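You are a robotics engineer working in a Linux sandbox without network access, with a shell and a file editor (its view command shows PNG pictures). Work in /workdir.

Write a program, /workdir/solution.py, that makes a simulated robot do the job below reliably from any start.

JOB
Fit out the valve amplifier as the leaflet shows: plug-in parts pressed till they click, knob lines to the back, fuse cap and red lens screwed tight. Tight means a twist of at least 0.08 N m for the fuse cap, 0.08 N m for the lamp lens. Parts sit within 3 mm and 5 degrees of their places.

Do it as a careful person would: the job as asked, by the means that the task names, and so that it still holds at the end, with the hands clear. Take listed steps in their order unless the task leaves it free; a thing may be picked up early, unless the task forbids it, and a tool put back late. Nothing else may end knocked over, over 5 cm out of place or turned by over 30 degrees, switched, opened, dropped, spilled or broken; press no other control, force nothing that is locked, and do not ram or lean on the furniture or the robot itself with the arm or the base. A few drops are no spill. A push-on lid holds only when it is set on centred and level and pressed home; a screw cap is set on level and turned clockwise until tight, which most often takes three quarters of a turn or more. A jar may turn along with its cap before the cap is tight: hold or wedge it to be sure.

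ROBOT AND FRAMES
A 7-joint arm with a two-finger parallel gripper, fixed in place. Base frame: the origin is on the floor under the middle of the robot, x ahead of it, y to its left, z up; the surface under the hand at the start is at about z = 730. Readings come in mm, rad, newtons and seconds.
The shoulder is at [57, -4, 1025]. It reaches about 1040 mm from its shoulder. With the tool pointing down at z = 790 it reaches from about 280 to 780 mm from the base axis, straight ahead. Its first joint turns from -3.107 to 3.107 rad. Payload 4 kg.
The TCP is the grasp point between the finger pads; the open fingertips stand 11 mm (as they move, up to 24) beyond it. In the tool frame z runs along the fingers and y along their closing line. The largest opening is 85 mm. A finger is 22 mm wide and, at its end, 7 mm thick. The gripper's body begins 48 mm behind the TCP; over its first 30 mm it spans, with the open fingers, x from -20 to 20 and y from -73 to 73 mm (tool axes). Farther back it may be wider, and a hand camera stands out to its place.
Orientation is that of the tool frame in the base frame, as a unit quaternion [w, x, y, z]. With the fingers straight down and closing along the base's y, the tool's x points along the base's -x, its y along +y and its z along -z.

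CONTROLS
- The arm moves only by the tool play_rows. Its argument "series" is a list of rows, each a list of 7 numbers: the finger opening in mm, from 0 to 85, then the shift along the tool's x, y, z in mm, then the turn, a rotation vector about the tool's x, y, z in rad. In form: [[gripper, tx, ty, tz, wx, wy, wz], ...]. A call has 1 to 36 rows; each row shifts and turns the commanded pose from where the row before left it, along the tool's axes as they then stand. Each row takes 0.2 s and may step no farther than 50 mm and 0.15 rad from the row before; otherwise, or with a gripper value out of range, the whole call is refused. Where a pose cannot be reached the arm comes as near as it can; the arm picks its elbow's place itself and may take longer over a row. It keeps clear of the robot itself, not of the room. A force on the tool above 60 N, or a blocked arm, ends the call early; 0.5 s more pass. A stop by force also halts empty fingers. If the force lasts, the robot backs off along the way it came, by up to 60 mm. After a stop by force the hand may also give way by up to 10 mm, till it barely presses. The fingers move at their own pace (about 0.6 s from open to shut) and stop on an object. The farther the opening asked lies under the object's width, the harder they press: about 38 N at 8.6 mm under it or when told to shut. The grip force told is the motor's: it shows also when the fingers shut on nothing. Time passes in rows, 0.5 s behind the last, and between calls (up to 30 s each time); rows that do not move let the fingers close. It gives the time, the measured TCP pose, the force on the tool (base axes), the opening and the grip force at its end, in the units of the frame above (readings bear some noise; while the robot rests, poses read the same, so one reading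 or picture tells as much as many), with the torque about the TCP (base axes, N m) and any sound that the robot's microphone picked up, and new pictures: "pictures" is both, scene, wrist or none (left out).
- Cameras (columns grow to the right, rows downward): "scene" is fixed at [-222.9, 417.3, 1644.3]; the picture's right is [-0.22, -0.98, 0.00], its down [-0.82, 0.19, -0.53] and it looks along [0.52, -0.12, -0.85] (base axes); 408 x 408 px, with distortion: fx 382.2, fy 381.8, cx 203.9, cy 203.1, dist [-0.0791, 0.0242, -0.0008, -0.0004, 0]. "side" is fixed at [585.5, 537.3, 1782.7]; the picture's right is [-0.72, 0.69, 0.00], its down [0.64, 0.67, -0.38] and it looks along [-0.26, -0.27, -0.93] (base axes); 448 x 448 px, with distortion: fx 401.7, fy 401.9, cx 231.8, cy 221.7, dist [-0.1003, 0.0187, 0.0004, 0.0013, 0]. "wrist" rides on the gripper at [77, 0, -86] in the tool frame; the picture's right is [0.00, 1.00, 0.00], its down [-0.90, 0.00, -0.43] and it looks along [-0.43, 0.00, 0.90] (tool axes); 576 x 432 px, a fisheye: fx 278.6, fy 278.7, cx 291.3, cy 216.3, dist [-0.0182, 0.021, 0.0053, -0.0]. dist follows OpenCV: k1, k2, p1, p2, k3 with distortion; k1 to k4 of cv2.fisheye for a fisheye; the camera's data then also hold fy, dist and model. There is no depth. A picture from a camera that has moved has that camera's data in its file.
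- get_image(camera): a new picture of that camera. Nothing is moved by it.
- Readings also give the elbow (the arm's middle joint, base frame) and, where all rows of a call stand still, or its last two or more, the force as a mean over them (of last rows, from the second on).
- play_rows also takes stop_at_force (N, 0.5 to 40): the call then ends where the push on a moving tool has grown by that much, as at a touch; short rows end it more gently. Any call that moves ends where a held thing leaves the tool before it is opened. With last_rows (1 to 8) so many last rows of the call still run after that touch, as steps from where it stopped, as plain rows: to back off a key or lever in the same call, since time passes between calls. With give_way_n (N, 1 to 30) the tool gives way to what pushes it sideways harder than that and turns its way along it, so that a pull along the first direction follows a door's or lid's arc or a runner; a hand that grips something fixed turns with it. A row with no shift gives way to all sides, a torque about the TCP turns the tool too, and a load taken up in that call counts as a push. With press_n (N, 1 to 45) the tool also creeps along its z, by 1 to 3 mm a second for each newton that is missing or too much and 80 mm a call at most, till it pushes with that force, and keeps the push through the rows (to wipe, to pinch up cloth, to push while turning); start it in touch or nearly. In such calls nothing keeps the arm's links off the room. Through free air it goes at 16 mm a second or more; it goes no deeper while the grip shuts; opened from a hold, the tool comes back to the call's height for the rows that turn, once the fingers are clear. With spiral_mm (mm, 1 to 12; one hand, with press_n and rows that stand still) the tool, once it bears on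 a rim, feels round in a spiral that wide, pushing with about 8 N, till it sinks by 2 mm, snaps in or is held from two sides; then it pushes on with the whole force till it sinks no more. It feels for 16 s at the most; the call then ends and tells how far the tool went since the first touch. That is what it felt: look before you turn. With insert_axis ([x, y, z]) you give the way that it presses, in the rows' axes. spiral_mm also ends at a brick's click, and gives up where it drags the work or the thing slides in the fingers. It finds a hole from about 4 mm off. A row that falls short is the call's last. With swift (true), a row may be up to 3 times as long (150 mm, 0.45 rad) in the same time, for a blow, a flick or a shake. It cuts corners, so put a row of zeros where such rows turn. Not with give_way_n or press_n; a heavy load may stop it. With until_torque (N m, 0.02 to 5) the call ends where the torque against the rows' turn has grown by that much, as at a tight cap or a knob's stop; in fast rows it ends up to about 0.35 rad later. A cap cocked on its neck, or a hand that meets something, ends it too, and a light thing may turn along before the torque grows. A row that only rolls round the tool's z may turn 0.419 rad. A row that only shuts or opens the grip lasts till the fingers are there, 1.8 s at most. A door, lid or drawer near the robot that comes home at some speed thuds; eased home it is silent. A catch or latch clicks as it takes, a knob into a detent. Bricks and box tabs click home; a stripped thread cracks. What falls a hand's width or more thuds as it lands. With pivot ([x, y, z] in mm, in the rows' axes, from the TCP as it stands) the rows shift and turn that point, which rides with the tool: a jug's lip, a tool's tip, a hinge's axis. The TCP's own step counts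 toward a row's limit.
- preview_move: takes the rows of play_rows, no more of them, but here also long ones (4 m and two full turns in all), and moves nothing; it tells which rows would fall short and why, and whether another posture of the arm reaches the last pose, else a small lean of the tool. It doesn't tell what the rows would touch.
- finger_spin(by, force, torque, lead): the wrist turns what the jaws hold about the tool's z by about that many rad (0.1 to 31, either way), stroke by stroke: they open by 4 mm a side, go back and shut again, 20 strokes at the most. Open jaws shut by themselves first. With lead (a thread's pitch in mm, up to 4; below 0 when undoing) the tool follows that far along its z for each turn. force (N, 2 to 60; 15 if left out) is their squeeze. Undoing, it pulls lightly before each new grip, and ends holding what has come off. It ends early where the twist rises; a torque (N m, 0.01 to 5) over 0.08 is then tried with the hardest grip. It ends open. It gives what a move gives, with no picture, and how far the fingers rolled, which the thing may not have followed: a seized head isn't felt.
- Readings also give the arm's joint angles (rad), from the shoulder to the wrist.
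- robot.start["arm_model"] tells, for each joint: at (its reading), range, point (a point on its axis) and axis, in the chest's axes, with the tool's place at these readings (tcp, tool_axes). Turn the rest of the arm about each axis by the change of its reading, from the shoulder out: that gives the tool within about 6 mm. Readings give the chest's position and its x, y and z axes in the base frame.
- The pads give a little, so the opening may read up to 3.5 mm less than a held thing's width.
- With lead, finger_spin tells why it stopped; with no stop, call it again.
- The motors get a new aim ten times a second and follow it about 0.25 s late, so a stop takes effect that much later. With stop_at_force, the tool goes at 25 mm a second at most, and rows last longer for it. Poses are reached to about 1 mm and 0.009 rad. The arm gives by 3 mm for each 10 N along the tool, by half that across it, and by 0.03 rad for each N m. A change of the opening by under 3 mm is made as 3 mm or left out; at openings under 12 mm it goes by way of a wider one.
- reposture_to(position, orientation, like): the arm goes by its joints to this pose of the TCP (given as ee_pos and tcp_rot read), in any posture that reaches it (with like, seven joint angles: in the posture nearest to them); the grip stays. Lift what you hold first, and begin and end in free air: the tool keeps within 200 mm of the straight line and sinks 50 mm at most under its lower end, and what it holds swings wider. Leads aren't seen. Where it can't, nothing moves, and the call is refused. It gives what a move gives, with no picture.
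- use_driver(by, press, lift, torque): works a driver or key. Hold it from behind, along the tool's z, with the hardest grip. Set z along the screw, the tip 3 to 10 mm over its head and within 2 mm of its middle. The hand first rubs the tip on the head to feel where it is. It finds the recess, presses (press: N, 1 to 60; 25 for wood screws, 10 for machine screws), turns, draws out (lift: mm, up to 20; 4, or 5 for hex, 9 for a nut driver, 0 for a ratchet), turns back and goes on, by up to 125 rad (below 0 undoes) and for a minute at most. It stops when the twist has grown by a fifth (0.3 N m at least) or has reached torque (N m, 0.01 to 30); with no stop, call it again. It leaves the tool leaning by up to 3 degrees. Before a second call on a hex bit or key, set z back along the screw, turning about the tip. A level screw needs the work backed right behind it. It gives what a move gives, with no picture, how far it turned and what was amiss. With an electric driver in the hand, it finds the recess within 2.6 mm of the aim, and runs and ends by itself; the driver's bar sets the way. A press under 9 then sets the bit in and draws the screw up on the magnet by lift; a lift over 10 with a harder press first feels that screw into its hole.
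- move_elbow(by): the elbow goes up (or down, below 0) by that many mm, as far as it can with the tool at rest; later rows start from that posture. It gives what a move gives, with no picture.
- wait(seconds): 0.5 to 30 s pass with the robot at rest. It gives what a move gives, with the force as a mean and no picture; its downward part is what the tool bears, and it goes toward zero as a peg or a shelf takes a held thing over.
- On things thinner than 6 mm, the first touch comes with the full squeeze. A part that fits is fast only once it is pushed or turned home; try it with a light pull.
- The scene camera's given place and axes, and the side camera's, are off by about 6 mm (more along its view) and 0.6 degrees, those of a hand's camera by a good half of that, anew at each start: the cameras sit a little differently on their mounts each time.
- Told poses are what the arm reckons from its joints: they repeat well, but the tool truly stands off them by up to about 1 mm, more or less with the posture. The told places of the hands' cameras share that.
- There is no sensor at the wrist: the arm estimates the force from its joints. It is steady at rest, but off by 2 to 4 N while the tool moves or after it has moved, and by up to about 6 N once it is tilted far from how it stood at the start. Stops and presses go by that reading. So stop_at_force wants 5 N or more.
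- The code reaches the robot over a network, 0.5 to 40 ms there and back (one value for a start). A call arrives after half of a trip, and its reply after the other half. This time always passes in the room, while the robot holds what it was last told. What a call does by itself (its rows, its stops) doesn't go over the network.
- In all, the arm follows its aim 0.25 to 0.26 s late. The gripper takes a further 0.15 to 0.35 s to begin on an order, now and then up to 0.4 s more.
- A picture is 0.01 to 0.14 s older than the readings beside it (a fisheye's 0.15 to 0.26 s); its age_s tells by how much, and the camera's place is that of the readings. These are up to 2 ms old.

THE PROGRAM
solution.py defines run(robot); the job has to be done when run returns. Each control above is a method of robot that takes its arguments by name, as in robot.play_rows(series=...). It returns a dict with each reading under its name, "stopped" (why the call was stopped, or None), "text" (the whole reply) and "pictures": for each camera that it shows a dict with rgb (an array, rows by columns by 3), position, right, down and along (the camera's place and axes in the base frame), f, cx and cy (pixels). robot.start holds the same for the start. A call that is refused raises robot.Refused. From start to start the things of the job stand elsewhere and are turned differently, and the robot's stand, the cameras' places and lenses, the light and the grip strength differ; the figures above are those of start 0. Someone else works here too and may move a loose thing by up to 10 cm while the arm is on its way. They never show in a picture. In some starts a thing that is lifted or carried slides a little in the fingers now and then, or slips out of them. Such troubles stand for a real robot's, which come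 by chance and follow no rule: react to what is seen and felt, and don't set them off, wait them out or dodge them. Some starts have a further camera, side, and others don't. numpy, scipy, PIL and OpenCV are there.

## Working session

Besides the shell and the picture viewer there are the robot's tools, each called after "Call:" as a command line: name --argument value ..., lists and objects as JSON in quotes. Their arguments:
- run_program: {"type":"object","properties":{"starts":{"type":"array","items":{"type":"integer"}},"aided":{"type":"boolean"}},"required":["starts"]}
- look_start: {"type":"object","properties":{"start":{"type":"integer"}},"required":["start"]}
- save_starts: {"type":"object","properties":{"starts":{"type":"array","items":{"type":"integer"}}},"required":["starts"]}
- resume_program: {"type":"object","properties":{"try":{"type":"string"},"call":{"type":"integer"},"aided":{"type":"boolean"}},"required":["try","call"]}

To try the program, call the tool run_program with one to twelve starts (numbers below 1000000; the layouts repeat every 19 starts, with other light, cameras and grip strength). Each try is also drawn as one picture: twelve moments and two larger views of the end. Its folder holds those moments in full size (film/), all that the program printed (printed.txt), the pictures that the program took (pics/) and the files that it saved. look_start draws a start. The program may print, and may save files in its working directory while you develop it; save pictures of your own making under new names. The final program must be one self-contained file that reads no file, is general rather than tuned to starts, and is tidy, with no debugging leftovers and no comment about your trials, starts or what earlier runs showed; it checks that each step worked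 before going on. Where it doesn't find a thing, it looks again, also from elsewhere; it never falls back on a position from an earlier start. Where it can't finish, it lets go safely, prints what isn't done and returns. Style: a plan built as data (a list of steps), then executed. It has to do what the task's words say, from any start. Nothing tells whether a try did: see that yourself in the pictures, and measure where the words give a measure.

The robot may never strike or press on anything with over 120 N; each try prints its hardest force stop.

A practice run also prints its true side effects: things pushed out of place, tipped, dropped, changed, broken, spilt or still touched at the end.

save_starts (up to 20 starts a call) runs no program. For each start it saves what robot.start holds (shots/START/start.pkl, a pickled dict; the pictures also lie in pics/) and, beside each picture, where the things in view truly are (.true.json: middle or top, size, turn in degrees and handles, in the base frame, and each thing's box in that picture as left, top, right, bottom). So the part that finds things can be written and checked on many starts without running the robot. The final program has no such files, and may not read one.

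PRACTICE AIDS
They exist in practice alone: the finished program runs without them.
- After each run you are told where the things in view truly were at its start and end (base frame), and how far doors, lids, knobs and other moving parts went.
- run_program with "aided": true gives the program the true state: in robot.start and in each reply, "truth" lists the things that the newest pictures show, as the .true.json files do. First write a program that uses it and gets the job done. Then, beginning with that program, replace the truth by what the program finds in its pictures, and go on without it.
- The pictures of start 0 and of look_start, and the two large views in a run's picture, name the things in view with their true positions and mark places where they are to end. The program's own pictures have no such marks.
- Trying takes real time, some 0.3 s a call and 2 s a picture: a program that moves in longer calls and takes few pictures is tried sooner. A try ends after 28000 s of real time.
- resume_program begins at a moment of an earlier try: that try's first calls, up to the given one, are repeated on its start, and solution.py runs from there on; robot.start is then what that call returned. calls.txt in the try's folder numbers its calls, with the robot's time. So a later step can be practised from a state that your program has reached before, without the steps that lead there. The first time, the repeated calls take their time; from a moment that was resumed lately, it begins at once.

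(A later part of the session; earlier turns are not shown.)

```bash
cd /workdir && cat src/00_model.py src/10_parts.py src/15_seats.py
```

```text
"""Fits out the valve amplifier: finds the kit and its loose parts with the cameras, then sets each part
in its place in the leaflet's order, checking every step.

Lengths are in mm. Unless said otherwise, places are in the kit's frame: the origin is under the middle
of the chassis, x runs to its right, y to its back and z up from the floor."""
import collections
import contextlib
import functools
import heapq
import itertools
import math
from dataclasses import dataclass, field, replace

import cv2
import numpy as np
from scipy.optimize import least_squares, minimize
from scipy.spatial import cKDTree
from scipy.spatial.transform import Rotation

UP = np.array([0.0, 0.0, 1.0])

# ---------------------------------------------------------------- the kit

TABLE_TOP, MAT_TOP, RACK_TOP, CHASSIS_TOP = 730.0, 742.0, 755.0, 793.0
BLOCKS = {  # x from, to, y from, to, z from, to
    'table': (-620, 1500, -224, 580, 690, TABLE_TOP),
    'mat': (-380, 380, -205, 333, TABLE_TOP, MAT_TOP),
    'rack': (-365, -205, -165, 94, MAT_TOP, RACK_TOP),
    'chassis': (-160, 160, -95, 95, MAT_TOP, CHASSIS_TOP),
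    'left core': (-153, -87, 50, 74, CHASSIS_TOP, 849),
    'left bells': (-147, -93, 40, 84, CHASSIS_TOP, 845),
    'right core': (95, 149, 50, 74, CHASSIS_TOP, 843),
    'right bells': (101, 143, 41, 83, CHASSIS_TOP, 839),
    'leaflet foot': (-208, 208, 138, 333, MAT_TOP, 745),
}
BLOCK_LO, BLOCK_HI = (np.array(list(BLOCKS.values()), float)[:, i::2] for i in (0, 1))
LEAFLET_FOOT, LEAFLET_NORMAL, LEAFLET_HALF, LEAFLET_TOP = np.array([0, 138, 743.0]), np.array([0, -0.872, 0.489]), 208, 1007
OTHER_THINGS = ((590, 1500, -222, 900, 730, 800), (-620, 1500, 420, 1200, 730, 900))


@dataclass(frozen=True)
class Socket:
    """A round fixture on the chassis: its middle, the height of its rim, its outer and inner radius."""
    x: float
    y: float
    rim: float
    outer: float
    inner: float = 0.0


CLAMPS = [Socket(x, 62, 805, 21, 18.3) for x in (-52, 0)]
RECTIFIER_SOCKET = Socket(56, 62, 804.6, 16.9, 10.3)
POWER_SOCKETS = [Socket(x, 2, 804.6, 16.9, 10.3) for x in (32, 88)]
SMALL_SOCKETS = [Socket(x, 2, 802, 11.9, 7.0) for x in (-128, -78, -28)]
SHAFTS = [Socket(x, -60, 808, 3) for x in (-128, -78, -28, 22, 72)]
LAMP_HOLDER = Socket(132, -68, 803.5, 7.7, 5.2)
FUSE_HOLDER = Socket(138, -12, 813, 6.7, 3.7)
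WHITE_SOCKETS = SMALL_SOCKETS + POWER_SOCKETS + [RECTIFIER_SOCKET]
SOCKETS = CLAMPS + WHITE_SOCKETS + SHAFTS + [LAMP_HOLDER, FUSE_HOLDER]
RACK_HOLES = [(-230, -80, 7.2), (-285, -80, 7.2), (-340, -80, 7.2), (-245, -10, 10.7), (-330, -10, 10.7),
              (-288, 63, 10.7), (-250, -143, 5.15), (-325, -143, 3.7)]


# ---------------------------------------------------------------- geometry

def unit(v):
    v = np.asarray(v, float)
    return v / (np.linalg.norm(v, axis=-1, keepdims=True) + 1e-12)


def turn(vector):
    """The rotation matrix of a rotation vector."""
    return Rotation.from_rotvec(vector).as_matrix()


def heading(azimuth, tilt=math.pi / 2):
    """The unit vector at this azimuth that is tilted so far from straight up."""
    return np.array([math.cos(azimuth) * math.sin(tilt), math.sin(azimuth) * math.sin(tilt), math.cos(tilt)])


def angle_between(a, b):
    return math.acos(np.clip(unit(a) @ unit(b), -1, 1))


def wrap(angle):
    return (angle + math.pi) % (2 * math.pi) - math.pi


def across(axis):
    """Two unit vectors at right angles to the axis; the first is the one that points upward most."""
    hint = UP if abs(axis[2]) < 0.999 else np.array([1.0, 0.0, 0.0])
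    first = unit(hint - axis * (hint @ axis))
    return first, np.cross(axis, first)


@dataclass(frozen=True)
class Pose:
    """A frame: its origin p and its axes, the columns of R."""
    p: np.ndarray
    R: np.ndarray

    def __matmul__(self, other):
        return Pose(self.p + self.R @ other.p, self.R @ other.R)

    def inverse(self):
        return Pose(-self.R.T @ self.p, self.R.T)

    def apply(self, points):
        return np.asarray(points, float) @ self.R.T + self.p

    def shifted(self, by):
        return Pose(self.p + by, self.R)

    def raised(self, by):
        return self.shifted(UP * by)

    def near(self, other, distance, angle):
        return np.linalg.norm(self.p - other.p) < distance and np.trace(self.R.T @ other.R) > 1 + 2 * math.cos(angle)


def floor_height(points):
    """The height of the highest fixed surface under each point."""
    xy = np.asarray(points, float)[..., None, :2]
    over = np.all((xy >= BLOCK_LO[:, :2]) & (xy <= BLOCK_HI[:, :2]), axis=-1)
    return np.where(over, BLOCK_HI[:, 2], 0.0).max(axis=-1)


def first_surface(origin, points):
    """For the rays from the origin through the points: how far along they first meet the fixed kit (1 is at the
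    point), and the number of the block that they meet (that of the blocks' count for the leaflet, -1 for none)."""
    d = np.asarray(points, float) - origin
    d = np.where(np.abs(d) < 1e-9, 1e-9, d)
    reach, which = np.full(d.shape[:-1], np.inf), np.full(d.shape[:-1], -1)
    for i, (lo, hi) in enumerate(zip(BLOCK_LO, BLOCK_HI)):
        a, b = (lo - origin) / d, (hi - origin) / d
        enter, leave = np.minimum(a, b).max(axis=-1), np.maximum(a, b).min(axis=-1)
        hit = (enter <= leave) & (enter > 0) & (enter < reach)
        reach, which = np.where(hit, enter, reach), np.where(hit, i, which)
    t = ((LEAFLET_FOOT - origin) @ LEAFLET_NORMAL) / (d @ LEAFLET_NORMAL + 1e-9)
    x, z = origin[0] + t * d[..., 0], origin[2] + t * d[..., 2]
    hit = (t > 0) & (t < reach) & (np.abs(x) < LEAFLET_HALF) & (z > MAT_TOP) & (z < LEAFLET_TOP)
    return np.where(hit, t, reach), np.where(hit, len(BLOCKS), which)


# ---------------------------------------------------------------- the parts

@dataclass(frozen=True, eq=False)
class Kind:
    """A kind of part. All are round; heights h count along the axis from the bottom end."""
    name: str
    length: float
    rest: tuple     # when it lies: the axis' angle from straight up in degrees, and the height of its middle
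    drums: tuple    # (from h, to h, radius): cylinders that enclose it
    grips: tuple    # (from h, to h, radius): where the pads may hold it
    skin: tuple     # (material, h, r, h, r, ...): lines that, spun about the axis, give its look

    @property
    def stands(self):
        """Whether it stands safely on its bottom."""
        return self.drums[0][2] > self.length / 5


CAPACITOR = Kind('capacitor', 55, (90, 17.5), ((0, 55, 17.5),), ((0, 55, 17.5),), (
    ('blue', 0, 0, 0, 17.5, 46.2, 17.5), ('stripe', 46.2, 17.5, 48, 17.5), ('blue', 48, 17.5, 55, 17.5, 55, 15.5),
    ('metal', 55, 15.5, 55, 0)))
RECTIFIER = Kind('rectifier valve', 110, (85, 20),
                 ((0, 11, 10), (11, 44, 16.7), (44, 54, 19), (54, 82, 21.5), (82, 98, 17.5), (98, 110, 12)),
                 ((11, 33, 16.5), (63, 71, 21.4)), (
    ('pins', 0, 0, 0, 9.5, 11, 9.5), ('brown', 11, 0, 11, 16.5, 33, 16.5, 33, 0), ('glass', 33, 13.5, 67, 21.3, 97, 13),
    ('stem', 33, 2.5, 47, 2.5), ('mica', 47.7, 0, 47.7, 10.5, 49.3, 10.5, 49.3, 8), ('plate', 49.3, 8, 82.5, 8),
    ('mica', 82.5, 8, 82.5, 10.5, 84, 10.5, 84, 0), ('getter', 97, 0, 97, 12.7, 110, 5.5, 110, 0)))
POWER_VALVE = Kind('power valve', 93, (92, 16), ((0, 11, 10), (11, 35, 16.5), (35, 86, 15), (86, 93, 12)),
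                   ((11, 33, 16.5), (35, 83, 15)), (
    ('pins', 0, 0, 0, 9.5, 11, 9.5), ('black', 11, 0, 11, 16.3, 33, 16.3, 33, 0), ('glass', 33, 15, 83, 15),
    ('stem', 33, 2.5, 42.7, 2.5), ('mica', 42.7, 0, 42.7, 10, 44.3, 10, 44.3, 8), ('plate', 44.3, 8, 76.7, 8),
    ('mica', 76.7, 8, 76.7, 10, 78.3, 10, 78.3, 0), ('getter', 83, 0, 83, 14.3, 93, 7, 93, 0)))
SMALL_VALVE = Kind('small valve', 55, (90, 10.6), ((0, 7, 6.2), (7, 50, 10.8), (50, 57, 8)), ((7, 46, 10.7),), (
    ('pins', 0, 0, 0, 6.5, 7, 6.5), ('glass', 7, 0, 7, 10.7, 46.5, 10.7), ('stem', 7, 2, 17.8, 2),
    ('mica', 17.8, 0, 17.8, 6.8, 19.3, 6.8, 19.3, 4.7), ('plate', 19.3, 4.7, 39.8, 4.7),
    ('mica', 39.8, 4.7, 39.8, 6.8, 41.3, 6.8, 41.3, 0), ('getter', 46.5, 0, 46.5, 9.8, 54.5, 4.7, 54.5, 0)))
SHIELD = Kind('valve shield', 64, (90, 14), ((0, 64, 14),), ((0, 64, 14),), (
    ('metal', 0, 13, 0, 14, 64, 14, 64, 7), ('hollow', 0, 12.6, 63, 12.6, 63, 0)))
LAMP = Kind('pilot lamp', 25, (95, 6), ((0, 9, 4.6), (9, 11, 6.3), (11, 25, 5.5)), ((11, 23, 5.5), (6, 14, 6.3), (1, 8, 4.5)), (
    ('brass', 0, 0, 0, 4.5, 9, 4.5, 9, 6.3, 11, 6.3, 11, 0), ('frosted', 11, 5.5, 21, 5.5, 24, 3.5, 25, 0)))
FUSE = Kind('fuse', 32, (90, 3.1), ((0, 32, 3.1),), ((0, 32, 3.1),), (
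    ('metal', 0, 0, 0, 3.1, 6, 3.1), ('glass', 6, 2.9, 26, 2.9), ('metal', 26, 3.1, 32, 3.1, 32, 0)))
LENS = Kind('lamp lens', 30, (90, 11.5), ((0, 26, 11.5), (26, 30, 9)), ((0, 22, 11.5),), (
    ('red', 0, 8.5, 0, 11.5, 22, 11.5, 27, 8.5, 30, 3, 30, 0), ('dark red', 0, 8.3, 21, 8.3, 21, 0)))
FUSE_CAP = Kind('fuse cap', 22, (90, 11), ((0, 22, 11.1),), ((0, 22, 11),), (
    ('black', 0, 7.5, 0, 11, 22, 11, 22, 0), ('hollow', 0, 7.3, 19, 7.3, 19, 0)))
KNOB = Kind('control knob', 19, (100, 11.3), ((0, 3, 13), (3, 19, 10)), ((3, 19, 10),), (
    ('black', 0, 3.5, 0, 13, 3, 13, 3, 10, 19, 10, 19, 0), ('hollow', 0, 3.3, 12, 3.3, 12, 0)))


@dataclass(frozen=True, eq=False)
class Part:
    """A part where it is thought to be: its middle, its axis from bottom to top, and how well it fits the pictures."""
    kind: Kind
    middle: np.ndarray
    axis: np.ndarray
    score: float = 0.0
    line: float = None  # the azimuth of an upright knob's line

    def at(self, h):
        return self.middle + (h - self.kind.length / 2) * self.axis

    def moved(self, pose):
        return replace(self, middle=pose.apply(self.middle), axis=pose.R @ self.axis)

    def balls(self):
        """Points all over its outside."""
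        a, b = across(self.axis)
        ring = np.array([a * math.cos(t) + b * math.sin(t) for t in np.arange(12) * math.pi / 6])
        return balls([self.at(h) + r * ring for lo, hi, r in self.kind.drums
                      for h in np.linspace(lo, hi, 2 + int((hi - lo) / 8))], 0)



@dataclass(frozen=True, eq=False)
class Seat:
    """Where a part belongs: the height of its bottom when it is home and when it may first touch, and the push
    that it needs."""
    name: str
    kind: Kind
    socket: Socket
    home: float
    entry: float
    push: float

    @property
    def threaded(self):
        return self.kind in (LENS, FUSE_CAP)

    @property
    def clicks(self):
        return not self.threaded and self.kind is not FUSE

    @property
    def part(self):
        middle = np.array([self.socket.x, self.socket.y, self.home + self.kind.length / 2])
        return Part(self.kind, middle, UP, line=math.pi / 2 if self.kind is KNOB else None)


LEAFLET = (  # in its order: kind, sockets, home, entry, push
    (CAPACITOR, CLAMPS, 793, 805, 25), (RECTIFIER, [RECTIFIER_SOCKET], 794.5, 805, 25), (POWER_VALVE, POWER_SOCKETS, 794.5, 805, 25),
    (SMALL_VALVE, SMALL_SOCKETS, 795, 802, 18), (SHIELD, SMALL_SOCKETS, 794, 852, 18), (LAMP, [LAMP_HOLDER], 794.5, 803.5, 7),
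    (FUSE, [FUSE_HOLDER], 793, 813, 7), (LENS, [LAMP_HOLDER], 798, 820, 6), (FUSE_CAP, [FUSE_HOLDER], 807, 826, 6),
    (KNOB, SHAFTS, 795.5, 808, 18))
SEATS = [Seat(f'{kind.name} {i + 1}' if len(sockets) > 1 else kind.name, kind, socket, *rest)
         for kind, sockets, *rest in LEAFLET for i, socket in enumerate(sockets)]
```

```bash
cd /workdir && cat src/50_plan.py
```

```text
# ---------------------------------------------------------------- planning how to hold and move a part

SPIN_STROKE = 1.3
LEAST_ROOM = 0.9


@dataclass(frozen=True, eq=False)
class Hold:
    """A way to hold a kind. The tool's pose is given in the part's frame, whose origin is its middle and whose z is
    its axis; the hand is on the side of +x. Holds of one family differ only by a shift."""
    tool: Pose
    width: float
    family: tuple
    cost: float                  # how insecure it is
    push_cost: float = math.inf  # how badly it suits setting the part in

    def part(self, kind):
        """The held part, in the tool's frame."""
        return Part(kind, np.zeros(3), UP).moved(self.tool.inverse())


def side_holds(kind, low, high, radius):
    """Holds across the part, with the pads on the stretch from low to high."""
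    tip, hs = finger_tip(2 * radius), np.arange(low, high, 0.5)
    hand = hand_balls(round(2 * radius))
    pads = (hand[:, 3] == 0) & (np.abs(hand[:, 1]) < radius + 0.6)
    body = Obstacles([Part(kind, np.zeros(3), UP)], above=math.inf)
    wider = Obstacles([Part(replace(kind, drums=[d for d in kind.drums if d[2] > radius + 0.5]), np.zeros(3), UP)], above=math.inf)
    for degrees, side in itertools.product((0, 10, 20, 30, 36, 42, 48, 55, 63, 72, 81, 90, 105, 120, 128, 136, 144, 160, 180), (1, -1)):
        s, c = math.sin(math.radians(degrees)), math.cos(math.radians(degrees))
        x, z = side * np.array([c, 0, -s]), np.array([-s, 0, -c])
        deep = 11 * abs(c) + min(12, kind.length / 3) * s
        reaches = {deep} | {r for r in (kind.rest[1] - 2, kind.rest[1] - 4, 9, 6, 3.5) if 3 < r < deep - 1 and degrees > 25}
        for reach, h in itertools.product(reaches if degrees % 180 or side > 0 else (), np.arange(low - 8, high + 6, 2.0 if kind.length < 40 else 4.0)):
            end = np.array([11 * abs(c) - reach, 0, h])
            offset = hs[:, None] * UP - end
            touching = hs[(np.abs(offset @ x) < 11.01) & (offset @ z < 0) & (offset @ z > -36)]
            tool = Pose(end - z * tip - UP * kind.length / 2, np.column_stack([x, np.cross(z, x), z]))
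            if len(touching) < 10 or body.clearance(placed(hand[hand[:, 3] > 0], tool)) < 2.5 or wider.clearance(placed(hand[pads], tool)) < 0.9:
                continue
            cost = 14 / len(touching) + 2 / reach + abs(touching.mean() - kind.length / 2) / 70
            yield Hold(tool, 2 * radius, (degrees, side), cost, touching.mean() / 45 + 0.3 * (side < 0) + degrees / 200)


def end_holds(kind):
    """Holds with the pads on the part's two ends."""
    radius = kind.rest[1]
    reaches = {min(reach, 11) for reach in (radius - 2, radius - 3.3, radius / 2.5) if reach > 2.5 and kind.length < 70}
    for side, reach, aside in itertools.product((1, -1), reaches, (0, 4, -4, 7.5, -7.5)):
        x, z = np.array([0.0, side, 0.0]), np.array([-1.0, 0.0, 0.0])
        tool = Pose(z * (reach - finger_tip(kind.length)) + x * aside, np.column_stack([x, np.cross(z, x), z]))
        yield Hold(tool, kind.length, ('ends', side), 1.8 + 2 / reach + abs(aside) / radius)


@functools.lru_cache(maxsize=None)
def holds(kind):
    return [hold for grip in kind.grips for hold in side_holds(kind, *grip)] + list(end_holds(kind))


@dataclass(frozen=True, eq=False)
class Contact:
    """Where the hand takes or leaves a part, how wide it is open then, and the free places nearby at which it
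    is without the part and with it."""
    pose: Pose
    opening: float
    cost: float
    empty: Pose = None
    laden: Pose = None

    def moved(self, by):
        return replace(self, pose=by @ self.pose, empty=by @ self.empty, laden=by @ self.laden)


def sight_line(pose, part):
    """Balls that fill the way from the hand's camera to the top of a part."""
    points = np.linspace(part.at(part.kind.length), pose.apply(CAMERA_MOUNT.p), 24)
    return np.column_stack([points, np.linspace(9, 2, 24)])[2:]


class Site:
    """A part in one pose among others, and the ways in which the hand can get at it there. With a sweep, the hand
    must be able to turn clockwise by that much. If the part is watched, the hand's camera must see its top."""

    def __init__(self, arm, part, others, sweep=0.0, watched=False):
        self.arm, self.part, self.sweep, self.watched = arm, part, sweep, watched
        others = [other for other in others if np.linalg.norm(other.middle - part.middle) < 420]
        self.floor = min(part.balls()[:, 2].min(), float(floor_height(part.middle))) + 2.5
        self.walls, self.around = Obstacles(others, above=self.floor), Obstacles(others)
        self.itself = Obstacles([part], above=math.inf)
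        upright = abs(part.axis[2]) > 0.75
        self.rolls = range(0, 360, 15) if upright else (0, 10, -10, 20, -20, 30, -30, 42, -42, 55, -55, 65, -65)
        self.roll_cost = 0 if upright else 1 / 70
        first = across(part.axis)[0] if part.line is None else heading(part.line)
        frame = np.column_stack([first, np.cross(part.axis, first), part.axis])
        self.frames = {roll: Pose(part.middle, frame @ about_z(math.radians(roll))) for roll in self.rolls}
        self.efforts, self.contacts, self.best_contacts = {}, {}, {}
        self.clashes = collections.defaultdict(list)  # places of the hand, and how far around them it cannot be

    def pose(self, hold, roll):
        return self.frames[roll] @ hold.tool

    def swept(self, pose):
        return [pose @ Pose(np.zeros(3), about_z(a)) for a in np.linspace(0, self.sweep, 6 if self.sweep else 1)]

    def effort(self, hold, roll):
        """How awkward the arm's posture is for holds of this family."""
        key = hold.family, roll
        if key not in self.efforts:
            pose = self.pose(hold, roll)
            high_enough = pose.p[2] - 300 * pose.R[2, 2] > TABLE_TOP + 50
            self.efforts[key] = 0.6 * self.arm.posture([pose.raised(50), *self.swept(pose)])[1] + abs(roll) * self.roll_cost if high_enough else math.inf
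        return self.efforts[key]

    def contact(self, hold, roll):
        """The contact for this hold and roll, its ways not yet checked; None if the hand has no room."""
        if (hold, roll) not in self.contacts:
            self.contacts[hold, roll] = self.fit_hand(hold, roll) if np.isfinite(self.effort(hold, roll)) else None
        return self.contacts[hold, roll]

    def fit_hand(self, hold, roll):
        clashes = self.clashes[hold.family, hold.width, roll]
        if any(math.dist(hold.tool.p, place) < depth for place, depth in clashes):
            return None
        pose = self.pose(hold, roll)
        ground = self.around.clearance(placed(hand_balls(round(hold.width)), pose), 5)
        if ground < LEAST_ROOM:
            clashes.append((hold.tool.p.tolist(), LEAST_ROOM - ground))
            return None
        if self.watched and self.around.clearance(sight_line(pose, self.part), 3) < 2:
            return None
        options = []
        for extra in (12, 9) if self.sweep else (18, 12, 8, 5):
            opening = min(max(hold.width + extra, 16), WIDEST)
            room = min(self.walls.clearance(placed(hand_balls(round(opening)), p), 8) for p in self.swept(pose))
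            if room > LEAST_ROOM:
                cost = self.effort(hold, roll) + 0.7 / ground + 2 / min(room, ground + 3) + 3.5 / (opening - hold.width)
                options.append(Contact(pose, opening, cost))
            if room > 6:
                break
        return min(options, key=lambda contact: contact.cost, default=None)

    def best_contact(self, hold):
        if hold not in self.best_contacts:
            best = None
            for roll in sorted(self.rolls, key=lambda roll: self.effort(hold, roll)):
                if self.effort(hold, roll) + 0.7 > (best.cost if best else 99):
                    break
                best = min(filter(None, (best, self.contact(hold, roll))), key=lambda contact: contact.cost, default=None)
            self.best_contacts[hold] = best
        return self.best_contacts[hold]

    def way_out(self, pose, gap, direction, load=()):
        """The nearest place along the direction at which hand and load are well clear, if the way there is free."""
        for distance in range(0, 150, 6):
            there = pose.shifted(direction * distance)
            obstacles = [self.around] if load else [self.around, self.itself]
            if min(o.clearance(placed(hand_balls(gap), there), 2) for o in obstacles) < 0.4:
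                return None
            whole = placed(np.vstack([hand_balls(gap, coarse=True), *load]), there)
            if distance > 20 and min(o.clearance(whole, 14) for o in obstacles) > 13:
                return there
        return None

    def with_ways(self, contact, hold):
        """The contact with its ways in and out, or None if it has none."""
        pose, part = contact.pose, self.part
        sunk = part.axis[2] > 0.7 and part.balls()[:, 2].min() < floor_height(part.middle) - 3
        laden = self.way_out(pose, round(hold.width), part.axis if sunk else UP, [hold.part(part.kind).balls()])
        for direction in (UP, -pose.R[:, 2], unit(UP - pose.R[:, 2])) if laden else ():
            empty = self.way_out(pose, round(contact.opening), direction)
            if empty and np.isfinite(self.arm.posture([empty, pose, laden])[1]):
                return replace(contact, empty=empty, laden=laden)
        return None


@dataclass(frozen=True, eq=False)
class Move:
    """Takes a part from one pose to another in a single hold."""
    part: Part
    goal: Part
    hold: Hold
    take: Contact
    leave: Contact
    cost: float


def plan_move(source, target, usable, limit=12.0):
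    """The best move between two sites that costs less than the limit. `usable` lists (cost, hold), cheapest first."""
    paired = source.part.line is not None and target.part.line is not None
    queue, order = [], itertools.count()
    for cost, hold in [*usable, (math.inf, None)]:
        while queue and queue[0][0] < cost + 2.2:
            total, _, best, take, leave = heapq.heappop(queue)
            take = source.with_ways(take, best)
            leave = take and target.with_ways(leave, best)
            if leave:
                return Move(source.part, target.part, best, take, leave, total)
        if cost + 1.5 > limit and not queue:
            break
        if hold is None or not any(np.isfinite(target.effort(hold, roll)) for roll in target.rolls):
            continue
        for roll in source.rolls if paired else (None,):
            take = source.contact(hold, roll) if paired else source.best_contact(hold)
            leave = take and (target.contact(hold, roll) if paired else target.best_contact(hold))
            if leave and cost + take.cost + leave.cost < limit:
                heapq.heappush(queue, (cost + take.cost + leave.cost, next(order), hold, take, leave))
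    return None


def free_places(arm, part, others, count=40):
    """Poses in which the part can be put down on level ground with room around it, the best first."""
    kind, cell, corner = part.kind, 4.0, np.array([-560.0, -224.0])
    cells = grid(np.arange(corner[0], 561, cell), np.arange(corner[1], 161, cell), 0)
    cells[..., 2] = height = floor_height(cells)
    uneven = cv2.dilate(height, np.ones((3, 3))) != cv2.erode(height, np.ones((3, 3)))
    for x, y, radius in RACK_HOLES:
        uneven |= np.hypot(cells[..., 0] - x, cells[..., 1] - y) < radius + 2
    taken = (height > RACK_TOP) | ((np.abs(cells[..., 0]) < LEAFLET_HALF) & (cells[..., 1] > LEAFLET_FOOT[1] - 10))
    for other in others:
        cv2.fillConvexPoly(taken.view(np.uint8), cv2.convexHull(np.rint((other.balls()[:, :2] - corner) / cell).astype(np.int32)), 1)
    to_edge, to_thing = (cell * cv2.distanceTransform((~mask).astype(np.uint8), cv2.DIST_L2, 5) for mask in (uneven, taken))

    spots = cells[14:-8:3, 8:-8:3].reshape(-1, 3)
    inward = np.arctan2(*(arm.shoulder - spots)[:, 1::-1].T)
    remote = (np.linalg.norm(spots - part.middle, axis=1) / 600 + 0.3 * (spots[:, 1] < -140)
              + np.abs(np.linalg.norm((spots - arm.shoulder)[:, :2], axis=1) - 490) / 250)
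    azimuths = [*np.arange(12) * math.pi / 6, *([None] if kind.stands else [])]
    cost = np.empty((len(azimuths), len(spots)))
    for row, azimuth in zip(cost, azimuths):
        line = np.zeros((1, 3)) if azimuth is None else np.outer(np.linspace(-0.5, 0.5, 7), heading(azimuth) * kind.length)
        edge, room = (sample(image, ((spots[:, None] + line)[..., :2] - corner) / cell).min(axis=1) for image in (to_edge, to_thing))
        room = np.minimum(room - kind.rest[1], 80)
        askew = 0 if azimuth is None else 0.1 + 0.2 * np.abs(np.abs(wrap(azimuth - inward)) - 1)
        row[:] = np.where((edge > (kind.rest[1] + 5 if azimuth is None else 12)) & (room > 14), 25 / np.maximum(room, 1) + remote + askew, np.inf)
    for _ in range(count):
        if not np.isfinite(cost).any():
            break
        way, i = np.unravel_index(cost.argmin(), cost.shape)
        if azimuths[way] is None:
            yield Part(kind, spots[i] + UP * kind.length / 2, UP)
        else:
            yield Part(kind, spots[i] + UP * kind.rest[1], heading(azimuths[way], math.radians(kind.rest[0])))
        near = np.linalg.norm(spots - spots[i], axis=1) < 70
        cost[:, near] += 0.12
        cost[way, near] = np.inf


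def carrying_holds(kind):
    return sorted(((hold.cost, hold) for hold in holds(kind)), key=lambda pair: pair[0])


def setting_holds(seat):
    """The holds in which a part can be set in: a cap from straight above, a knob with its line in the camera's view."""
    def suits(hold):
        return (hold.push_cost < 9 and hold.family[0] <= (0 if seat.threaded else 90)
                and (seat.kind is not KNOB or angle_between(hold.tool.apply(CAMERA_MOUNT.p), UP) < 1))
    return sorted(((hold.cost + hold.push_cost, hold) for hold in holds(seat.kind) if suits(hold)), key=lambda pair: pair[0])


def plan_fitting(arm, part, seat, others, staged=False):
    """The moves, at most three, that bring a loose part to its seat, the others staying where they are."""
    kind, setting = part.kind, setting_holds(seat)
    source, target = Site(arm, part, others), Site(arm, seat.part, others, SPIN_STROKE * seat.threaded, kind is KNOB)
    direct = plan_move(source, target, setting)
    best, limit = ([direct], direct.cost) if direct else (None, 24.0)
    if limit < 6.5 or (direct and staged):
        return best
    carrying = [(cost, hold) for cost, hold in carrying_holds(kind) if source.best_contact(hold)]
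    stages, finishes = [Site(arm, place, others) for place in free_places(arm, part, others)], []
    for stage in stages if carrying else ():
        last = plan_move(stage, target, setting, min(8.0, limit - 2))
        first = last and plan_move(source, stage, carrying)
        if first and max(first.cost, last.cost) + 1.5 < limit:
            best, limit = [first, last], max(first.cost, last.cost) + 1.5
            if limit < 7.5:
                break
        if last:
            finishes.append((stage, last))
    if best:
        return best
    for stage in stages if carrying else ():
        first = plan_move(source, stage, carrying)
        for later, last in finishes[:2] if first else ():
            second = plan_move(stage, later, carrying_holds(kind))
            if second:
                return [first, second, last]
    return None


def plan_clearing(arm, part, others, keep_free):
    """A move that takes a part to any free place; a place that is to be kept free is given as a part."""
    source = Site(arm, part, others)
    carrying = [(cost, hold) for cost, hold in carrying_holds(part.kind) if source.best_contact(hold)]
    room = [keep_free.moved(Pose(r * heading(a), np.eye(3))) for a in np.arange(4) * math.pi / 2 for r in (50, 100)]
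    places = free_places(arm, part, others + room) if carrying else ()
    return next(filter(None, (plan_move(source, Site(arm, place, others), carrying) for place in places)), None)


def plan_touch(arm, part, others, points, azimuths, stroke):
    """Where the shut fingertips can bear from above on one of these points of a part and then make the stroke:
    a contact, or None. The azimuths are those from which the hand may lean in."""
    site, options = Site(arm, part, others), []
    shares = np.linspace(0, 1, 2 + int(np.linalg.norm(stroke) / 15))
    for (rank, point), slant, azimuth, side in itertools.product(enumerate(points), (0, 0.3, 0.55, 0.8), azimuths, (1, -1)):
        z, low = -heading(azimuth, slant), heading(azimuth, slant + math.pi / 2)
        pose = Pose(point - 11 * low * (slant > 0) - z * finger_tip(0), np.column_stack([side * low, np.cross(z, side * low), z]))
        room = min(site.around.clearance(placed(hand_balls(0), pose.shifted(stroke * share)), 8) for share in shares)
        if room > 0.5:
            cost = arm.posture([pose.raised(50), pose, pose.shifted(stroke)])[1]
            options.append(Contact(pose, 0.0, cost + 2 * slant + 2 / room + 0.25 * rank))
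    for contact in sorted(options, key=lambda contact: contact.cost):
        above = np.isfinite(contact.cost) and site.way_out(contact.pose.raised(3), 0, UP)
        if above:
            return replace(contact, empty=above)
    return None


def plan_push(arm, part, others):
    """How to push a lying part lengthwise to where the hand can take it: a contact and a stroke, or None."""
    kind, ground = part.kind, float(floor_height(part.middle))
    walls, azimuth = Obstacles(others, above=ground + 1), math.atan2(part.axis[1], part.axis[0])
    square = round(azimuth / (math.pi / 2)) * math.pi / 2
    for azimuth, sign in itertools.product([square, azimuth] if abs(square - azimuth) < 0.35 else [azimuth], (1, -1)):
        way, axis = sign * heading(azimuth), heading(azimuth, math.radians(kind.rest[0]))
        for distance in range(20, 200, 10):
            there = replace(part, middle=part.middle + way * distance, axis=axis)
            if floor_height(there.middle + way * (kind.length / 2 + 6)) != ground or walls.clearance(there.balls()) < -2:
                break
            site = Site(arm, there, others)
            contacts = ((site.best_contact(hold), hold) for cost, hold in carrying_holds(kind) if cost < 1.6)
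            if any(contact and contact.cost < 2.5 and site.with_ways(contact, hold) for contact, hold in contacts):
                behind = (part.middle - way * (kind.length / 2 + 18)) * [1, 1, 0] + UP * (ground + max(2.5, kind.rest[1] - 7))
                stroke = way * (distance + 12)
                contact = plan_touch(arm, part, others, [behind], azimuth + np.arange(4) * math.pi / 2, stroke)
                if contact:
                    return contact, stroke
                break
    return None


def plan_roll(arm, part, others):
    """How to roll a lying part with the fingertips toward its freer side: a contact and a stroke, or None."""
    around, sideways = Obstacles(others), unit(np.cross(part.axis, UP))
    low, high, radius = max(part.kind.grips, key=lambda grip: grip[1] - grip[0])
    line = np.array([part.at(h) for h in np.linspace(low, high, 5)])
    away = max((sideways, -sideways), key=lambda way: around.clearance(balls(line + way * (radius + 8) + 5 * UP, 0)))
    azimuth = math.atan2(part.axis[1], part.axis[0])
    for lead in (5, 3, 1, -1, -3):
        points = line[[2, 1, 3]] + radius * UP - away * lead
        stroke = away * 2 * (6 + lead)
        contact = plan_touch(arm, part, others, points, (azimuth, azimuth + math.pi), stroke - UP)
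        if contact:
            return contact, stroke
    return None
```

```bash
cd /workdir && cat src/20_arm.py
```

```text
# ---------------------------------------------------------------- the arm's shape and reach

SHOULDER = np.array([60.0, 0.0, 1024.8])
UPPER_ARM, FOREARM, HAND = 420.8, 314.3, 309.5
MAST = np.array([-62.0, 156.0])  # the post of the scene camera
JOINT_LO = np.array([-3.054, -2.199, -3.054, 0.035, -3.054, -2.042, -3.054])
JOINT_HI = np.array([3.054, 2.199, 3.054, 2.531, 3.054, 2.042, 3.054])
SWIVELS = np.radians(np.arange(-64, 65, 8))
WIDEST = 85.0
CAMERA_MOUNT = Pose(np.array([77.0, 0.0, -86.0]),
                    np.column_stack([[0, 1, 0], unit([-0.9034, 0, -0.429]), unit([-0.429, 0, 0.9034])]))


def about_z(a):
    c, s, o = np.cos(a), np.sin(a), np.zeros_like(a)
    return np.stack([c, -s, o, s, c, o, o, o, o + 1], -1).reshape(np.shape(a) + (3, 3))


def about_y(a):
    c, s, o = np.cos(a), np.sin(a), np.zeros_like(a)
    return np.stack([c, o, s, o, o + 1, o, -s, o, c], -1).reshape(np.shape(a) + (3, 3))


def forward(q):
    """The TCP, the tool's axes, the elbow and the wrist, in the base frame, for rows of joint angles."""
    q = np.asarray(q, float)
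    upper = about_z(q[..., 0]) @ about_y(q[..., 1])
    fore = upper @ about_z(-q[..., 2]) @ about_y(q[..., 3])
    tool = fore @ about_z(-q[..., 4]) @ about_y(q[..., 5]) @ about_z(math.pi - q[..., 6])
    elbow = SHOULDER + UPPER_ARM * upper[..., 2]
    wrist = elbow + FOREARM * fore[..., 2]
    return wrist + HAND * tool[..., 2], tool, elbow, wrist


def mast_clearance(elbow, wrist):
    """How much room upper arm and forearm leave to the mast, for rows of places in the base frame."""
    def distance(a, b):
        a, b = MAST - a[..., :2], b[..., :2] - a[..., :2]
        share = np.clip((a * b).sum(axis=-1) / ((b * b).sum(axis=-1) + 1e-9), 0, 1)
        return np.linalg.norm(a - share[..., None] * b, axis=-1)
    return np.minimum(4 * (distance(SHOULDER, elbow) - 60), distance(elbow, wrist) - 110)


def postures(pose):
    """All postures for a tool pose in the base frame, always in the same order, and how awkward each is
    (infinitely so beyond a joint's range)."""
    wrist = pose.p - HAND * pose.R[:, 2] - SHOULDER
    d = np.linalg.norm(wrist)
    count = 4 * len(SWIVELS)
    if not UPPER_ARM - FOREARM < d < UPPER_ARM + FOREARM - 2:
        return np.zeros((count, 7)), np.full(count, np.inf)
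    along = (UPPER_ARM ** 2 - FOREARM ** 2 + d * d) / (2 * d)
    up, side = across(wrist / d)
    elbow = along * wrist / d + math.sqrt(UPPER_ARM ** 2 - along ** 2) * (
        np.outer(np.cos(SWIVELS), up) + np.outer(np.sin(SWIVELS), side))
    elbow = np.tile(elbow, (4, 1))
    lean, flip = np.repeat([1, 1, -1, -1], len(SWIVELS)), np.repeat([1, -1, 1, -1], len(SWIVELS))
    q1 = np.arctan2(lean * elbow[:, 1], lean * elbow[:, 0])
    q2 = lean * np.arccos(np.clip(elbow[:, 2] / UPPER_ARM, -1, 1))
    upper = about_z(q1) @ about_y(q2)
    fore = np.einsum('nji,nj->ni', upper, (wrist - elbow) / FOREARM)
    q3, q4 = -np.arctan2(fore[:, 1], fore[:, 0]), np.arccos(np.clip(fore[:, 2], -1, 1))
    m = (upper @ about_z(-q3) @ about_y(q4)).transpose(0, 2, 1) @ pose.R @ np.diag([-1.0, -1.0, 1.0])
    q5, q7 = -np.arctan2(flip * m[:, 1, 2], flip * m[:, 0, 2]), -np.arctan2(flip * m[:, 2, 1], -flip * m[:, 2, 0])
    q6 = flip * np.arccos(np.clip(m[:, 2, 2], -1, 1))
    q = np.column_stack([q1, q2, q3, q4, q5, q6, q7])
    room = np.minimum(q - JOINT_LO, JOINT_HI - q) / [1, 1, 1, 0.4, 1, 0.6, 1]
    room = room.min(axis=1)
    from_mast = mast_clearance(SHOULDER + elbow, SHOULDER + wrist)
    cost = (0.6 * np.abs(np.tile(SWIVELS, 4)) + 0.3 * np.abs(q3) + 0.1 * np.abs(q5) + 4 * np.maximum(0, 0.5 - room)
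            + 3 * np.maximum(0, 0.25 - np.abs(q6)) + np.maximum(0, 1.5 - from_mast / 40))
    return q, np.where((room > 0.15) & (np.abs(q3) < 1.7) & (from_mast > 20), cost, np.inf)


def finger_tip(gap):
    """How far the fingertips stand beyond the TCP at this opening."""
    return math.sqrt(57.5 ** 2 - (gap / 2 - 5.5) ** 2) - 33


def box_skin(lo, hi, step):
    grid = np.stack(np.meshgrid(*[np.linspace(a, b, math.ceil((b - a) / step) + 1) for a, b in zip(lo, hi)]), -1)
    grid = grid.reshape(-1, 3)
    return grid[np.any(np.isclose(grid, lo) | np.isclose(grid, hi), axis=1)]


def balls(points, radius):
    points = np.asarray(points, float).reshape(-1, 3)
    return np.column_stack([points, np.full(len(points), float(radius))])


@functools.lru_cache(maxsize=None)
def hand_pieces(gap):
    """The hand at this opening, as convex pieces that are sets of balls (x, y, z, radius) in the tool frame."""
    tip, half = finger_tip(gap), gap / 2
    pieces = []
    for side in (1, -1):
        finger, knuckle = [], []
        for depth in (0, 3, 7, 11, 15, 20, 25, 31, 37, 42, 47, 54):
            thick = np.interp(depth, [0, 7, 13, 37, 42, 47], [7.5, 10, 13, 14.5, 22, 31])
            width = 11 if depth < 40 else 13.5
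            rim = box_skin([-width, half, 0], [width, half + thick, 1], 4.5)
            rim = rim[rim[:, 2] == 0]
            if depth:
                rim = rim[(np.abs(rim[:, 0]) == width) | (rim[:, 1] == half) | np.isclose(rim[:, 1], half + thick)]
            (finger if depth < 40 else knuckle).append(rim + [0, 0, tip - depth])
        bend = [np.interp(gap, [0, 40, 85], values) for values in ([51, 57, 62], [-62, -75, -85])]
        links = [([half + 25, tip - 52], bend, (-6, 6), 10), (bend, [32, -92], (-6, 6), 10),
                 ([half + 9, tip - 46], [15, -85], (-13, 0, 13), 7.5)]
        new = [balls(np.vstack(finger), 0), balls(np.vstack(knuckle), 1)]
        for a, b, xs, radius in links:
            new.append(balls([[x, *yz] for x in xs for yz in np.linspace(a, b, 6)], radius))
        pieces += [piece * [1, side, 1, 1] for piece in new]
    for lo, hi in (((-19.5, -40, -100), (19.5, 40, -68)), ((-19.5, -25, -68), (19.5, 25, -48)),
                   ((-53, -16, -117), (-31, 16, -80)), ((37, -13, -115), (95, 13, -80)), ((37, -45, -162), (76, 45, -140))):
        pieces.append(balls(box_skin(lo, hi, 13), 4))
    ring = np.linspace(0, 2 * math.pi, 16, endpoint=False)
    pieces.append(balls(np.column_stack([33 * np.cos(ring), 33 * np.sin(ring), np.full(16, -98)]), 9))
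    pieces.append(balls([[0, 0, z] for z in range(-130, -231, -20)], 46))
    pieces.append(balls([[0, 0, z] for z in range(-250, -311, -20)], 65))
    return pieces


@functools.lru_cache(maxsize=None)
def hand_balls(gap, coarse=False):
    """The whole hand as one set of balls; the coarse set has fewer and larger ones."""
    fine = np.vstack(hand_pieces(gap))
    if not coarse:
        return fine
    _, cell = np.unique(np.floor(fine[:, :3] / 18), axis=0, return_inverse=True)
    merged = []
    for i in range(cell.max() + 1):
        group = fine[cell.ravel() == i]
        middle = (group[:, :3].min(axis=0) + group[:, :3].max(axis=0)) / 2
        merged.append([*middle, (np.linalg.norm(group[:, :3] - middle, axis=1) + group[:, 3]).max()])
    return np.array(merged)


class Obstacles:
    """Parts and further boxes, and what of the fixed kit rises above a height, to measure clearances against."""

    def __init__(self, parts=(), boxes=(), above=0.0):
        boxes = np.array([box for box in (*BLOCKS.values(), *OTHER_THINGS, *boxes) if box[5] > above], float).reshape(-1, 6)
        self.lo, self.hi = boxes[:, 0::2], boxes[:, 1::2]
        self.leaflet = above < LEAFLET_TOP
        drums = [[s.x, s.y, CHASSIS_TOP, *UP, s.rim - CHASSIS_TOP, s.outer] for s in SOCKETS if s.rim > above]
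        drums += [[s.x, s.y, CHASSIS_TOP, *UP, 3, s.outer + 3.5] for s in SMALL_SOCKETS + SHAFTS + [LAMP_HOLDER] if s.rim > above]
        drums += [[*part.at(a), *part.axis, b - a, r] for part in parts for a, b, r in part.kind.drums]
        self.drums = np.array(drums, float).reshape(-1, 8)
        ends = self.drums[:, :3], self.drums[:, :3] + self.drums[:, 3:6] * self.drums[:, 6:7]
        bulge = self.drums[:, 7:] * np.sqrt(np.maximum(1 - self.drums[:, 3:6] ** 2, 0))
        self.drum_lo, self.drum_hi = np.minimum(*ends) - bulge, np.maximum(*ends) + bulge

    def clearance(self, spheres, enough=30.0):
        """The least distance of the balls from any obstacle, or `enough` if that is less."""
        p, r = np.ascontiguousarray(spheres[:, :3].T), spheres[:, 3]
        least = enough
        if self.leaflet:
            behind = np.maximum(LEAFLET_NORMAL @ p - LEAFLET_NORMAL @ LEAFLET_FOOT, np.maximum(np.abs(p[0]) - LEAFLET_HALF, p[2] - LEAFLET_TOP))
            least = min(least, (behind - r).min())
        p_lo, p_hi = p - r - enough, p + r + enough
        lo, hi = p_lo.min(axis=1), p_hi.max(axis=1)

        def near(lows, highs):
            for i in np.flatnonzero(np.all((lows < hi) & (highs > lo), axis=1)):
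                j = np.flatnonzero(p_lo[2] < highs[i, 2])
                yield i, p[:, j], r[j]

        for i, q, radius in near(self.lo, self.hi):
            d = np.maximum(self.lo[i, :, None] - q, q - self.hi[i, :, None])
            least = min(least, (np.sqrt((np.maximum(d, 0) ** 2).sum(axis=0)) + np.minimum(d.max(axis=0), 0) - radius).min())
        for i, q, radius in near(self.drum_lo, self.drum_hi):
            q = q - self.drums[i, :3, None]
            h = self.drums[i, 3:6] @ q
            a, b = np.sqrt(np.maximum((q * q).sum(axis=0) - h * h, 0)) - self.drums[i, 7], np.maximum(-h, h - self.drums[i, 6])
            least = min(least, (np.hypot(np.maximum(a, 0), np.maximum(b, 0)) + np.minimum(np.maximum(a, b), 0) - radius).min())
        return least


def placed(spheres, pose):
    return np.column_stack([pose.apply(spheres[:, :3]), spheres[:, 3]])


# ---------------------------------------------------------------- moving the arm

class Trouble(Exception):
    """A move or a step did not go as planned."""


class Refusal(Trouble):
    """The robot would not make a move."""


class Arm:
    """Moves the tool in the kit's frame and keeps the newest readings."""

    def __init__(self, robot):
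        self.robot = robot
        self.kit = Pose(np.zeros(3), np.eye(3))
        self.reading = robot.start
        self.opening = float(np.clip(self.gap, 0, WIDEST))
        self.clicks = 0
        self.barred = []  # tool poses that have proved not to work
        self.random = np.random.default_rng(0)

    @property
    def pose(self):
        w, x, y, z = self.reading['tcp_rot']
        return self.kit.inverse() @ Pose(np.array(self.reading['ee_pos'], float), Rotation.from_quat([x, y, z, w]).as_matrix())

    @property
    def joints(self):
        return np.array(self.reading['joint angles'], float)

    @property
    def gap(self):
        return float(self.reading['finger_gap'])

    @property
    def shoulder(self):
        return self.kit.inverse().apply(SHOULDER)

    def call(self, name, **arguments):
        try:
            self.reading = getattr(self.robot, name)(**arguments)
        except self.robot.Refused as refusal:
            raise Refusal(f'{name} was refused: {refusal}') from refusal
        self.clicks += 'snap' in self.reading['text']
        return self.reading

    def posture(self, poses, near=None):
        """The easiest posture for the first pose from which the arm passes smoothly through the others, and its
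        cost; None and infinity if there is none."""
        if any(pose.near(barred, 12, 0.13) for pose in poses for barred in self.barred):
            return None, math.inf
        first, cost = postures(self.kit @ poses[0])
        last = first
        for pose in poses[1:]:
            if not np.isfinite(cost).any():
                break
            q, more = postures(self.kit @ pose)
            cost = np.where(np.abs(q - last).max(axis=1) < 0.9, np.maximum(cost, more), np.inf)
            last = q
        if not np.isfinite(cost).any():
            return None, math.inf
        best = np.argmin(cost if near is None else cost + 0.12 * np.abs(first - near).sum(axis=1))
        return first[best], float(cost[best])

    def pose_at(self, q):
        return self.kit.inverse() @ Pose(*forward(q)[:2])

    def body_clearance(self, q, obstacles, load, enough, gap=None):
        """The clearance of forearm, hand and load (balls in the tool frame) over rows of joint angles."""
        tcp, tool, elbow, wrist = forward(q)
        hand = np.vstack([hand_balls(round(self.gap if gap is None else gap), coarse=True), *load])
        points = np.einsum('nij,mj->nmi', tool, hand[:, :3]) + tcp[:, None]
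        forearm = elbow[:, None] + (wrist - elbow)[:, None] * np.linspace(0, 1, 6)[:, None]
        column = np.hypot(points[..., 0] - SHOULDER[0], points[..., 1]) - hand[:, 3] - 80
        mast = mast_clearance(elbow, wrist) + max(0, 16 - mast_clearance(*forward(self.joints)[2:]))
        points = self.kit.inverse().apply(np.concatenate([points, forearm], axis=1))
        radii = np.tile(np.append(hand[:, 3], np.full(6, 65.0)), len(q))
        return min(column.min(), mast.min(), obstacles.clearance(np.column_stack([points.reshape(-1, 3), radii]), enough))

    def route(self, goal, obstacles, load, margin):
        """Postures that lead to the goal along straight lines in joint space, clear of the obstacles. A load
        is kept over the table."""
        start = self.joints
        margins = [self.body_clearance(q[None], obstacles, load, margin) - 1 for q in (start, goal)]
        if min(margins) < 3:
            return None
        margin = min(margins)
        ends = [self.pose_at(start), self.pose_at(goal)]
        front = min(-175, ends[0].p[1], ends[1].p[1]) - 12

        def free(a, b):
            q = np.linspace(a, b, 2 + int(np.abs(b - a) @ [40, 40, 30, 35, 20, 20, 8] / 1.2))
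            if load and self.kit.inverse().apply(forward(q)[0])[:, 1].min() < front:
                return False
            return all(self.body_clearance(q[i:i + 12], obstacles, load, margin + 1) >= margin for i in range(0, len(q), 12))

        def between(share, rise):
            q = start + share * (goal - start)
            aim = ends[0].p + share * (ends[1].p - ends[0].p) + [0, self.random.uniform(-0.5, 0.1) * rise, rise]
            options, cost = postures(Pose(self.kit.apply(aim), forward(q)[1]))
            return options[np.argmin(np.abs(options - q).sum(axis=1) + cost)] if np.isfinite(cost).any() else q

        if free(start, goal):
            return [goal]
        for attempt in range(150):
            rise = self.random.uniform(0, 30 + 4 * min(attempt, 60))
            count = 1 + attempt % 3
            shares = [self.random.uniform(0.2, 0.8)] if count == 1 else np.linspace(0, 1, count) * 0.9 + self.random.uniform(0, 0.1)
            way = [start, *(between(share, rise) for share in shares), goal]
            if all(free(a, b) for a, b in zip(way, way[1:])):
                return way[1:]
        return None

    def make_room(self, obstacles, load=(), opening=None):
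        """Rises until the hand is clear of everything, also at the given opening, which it then takes."""
        gaps = [self.gap] if opening is None else np.linspace(self.gap, opening, 3)
        for _ in range(10):
            room = min(self.body_clearance(self.joints[None], obstacles, load, 10, gap) for gap in gaps)
            if room > 6 or self.slide(self.pose.raised(15), stop_at_force=12):
                break
        if opening is not None:
            self.grip(opening)

    def travel(self, pose, posture, obstacles, load=(), margin=14.0):
        """Goes through free air, by the joints, to the pose in the given posture."""
        self.make_room(obstacles, load)
        way = self.route(posture, obstacles, load, margin)
        while way:
            q = way[0]
            tcp = forward(np.linspace(self.joints, q, 21))[0]
            sag = min(tcp[0, 2], tcp[-1, 2]) - tcp[:, 2].min()
            direct = sag < 30 and np.linalg.norm(tcp - np.linspace(tcp[0], tcp[-1], 21), axis=1).max() < 140
            if direct and self.swing(Pose(*forward(q)[:2]) if way[1:] else self.kit @ pose, q):
                way.pop(0)
            else:
                way = [(self.joints + q) / 2, *way] if np.abs(q - self.joints).max() > 0.25 and len(way) < 10 else None
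        if way is None:
            self.barred.append(pose)
            raise Trouble('there is no free way')

    def swing(self, target, q):
        """Moves the joints to a pose in the base frame. Returns whether the robot agreed to."""
        x, y, z, w = Rotation.from_matrix(target.R).as_quat().tolist()
        try:
            self.call('reposture_to', position=target.p.tolist(), orientation=[w, x, y, z], like=q.tolist())
        except Refusal:
            return False
        if self.reading['stopped'] or np.linalg.norm(self.reading['ee_pos'] - target.p) > 10:
            raise Trouble(f'the arm stopped on its way: {self.reading["stopped"]}')
        return True

    def rows_to(self, pose, step, swing=0.12):
        now = self.pose
        shift, spin = pose.p - now.p, Rotation.from_matrix(now.R.T @ pose.R).as_rotvec()
        n = max(1, math.ceil(np.linalg.norm(shift) / step), math.ceil(np.linalg.norm(spin) / swing))
        return [[self.opening, *((now.R @ turn(spin * i / n)).T @ shift / n).tolist(), *(spin / n).tolist()] for i in range(n)]

    def slide(self, pose, step=20.0, **options):
        """Goes straight to the pose; returns why it stopped early, or None."""
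        rows = self.rows_to(pose, step)
        for i in range(0, len(rows), 36):
            if self.call('play_rows', series=rows[i:i + 36], **options)['stopped']:
                return self.reading['stopped']
        return 'it fell short' if np.linalg.norm(self.pose.p - pose.p) > 4 else None

    def grip(self, opening):
        opening = float(np.clip(opening, 0, WIDEST))
        if opening != self.opening:
            self.opening = opening
            self.call('play_rows', series=[[self.opening, 0, 0, 0, 0, 0, 0]])
```

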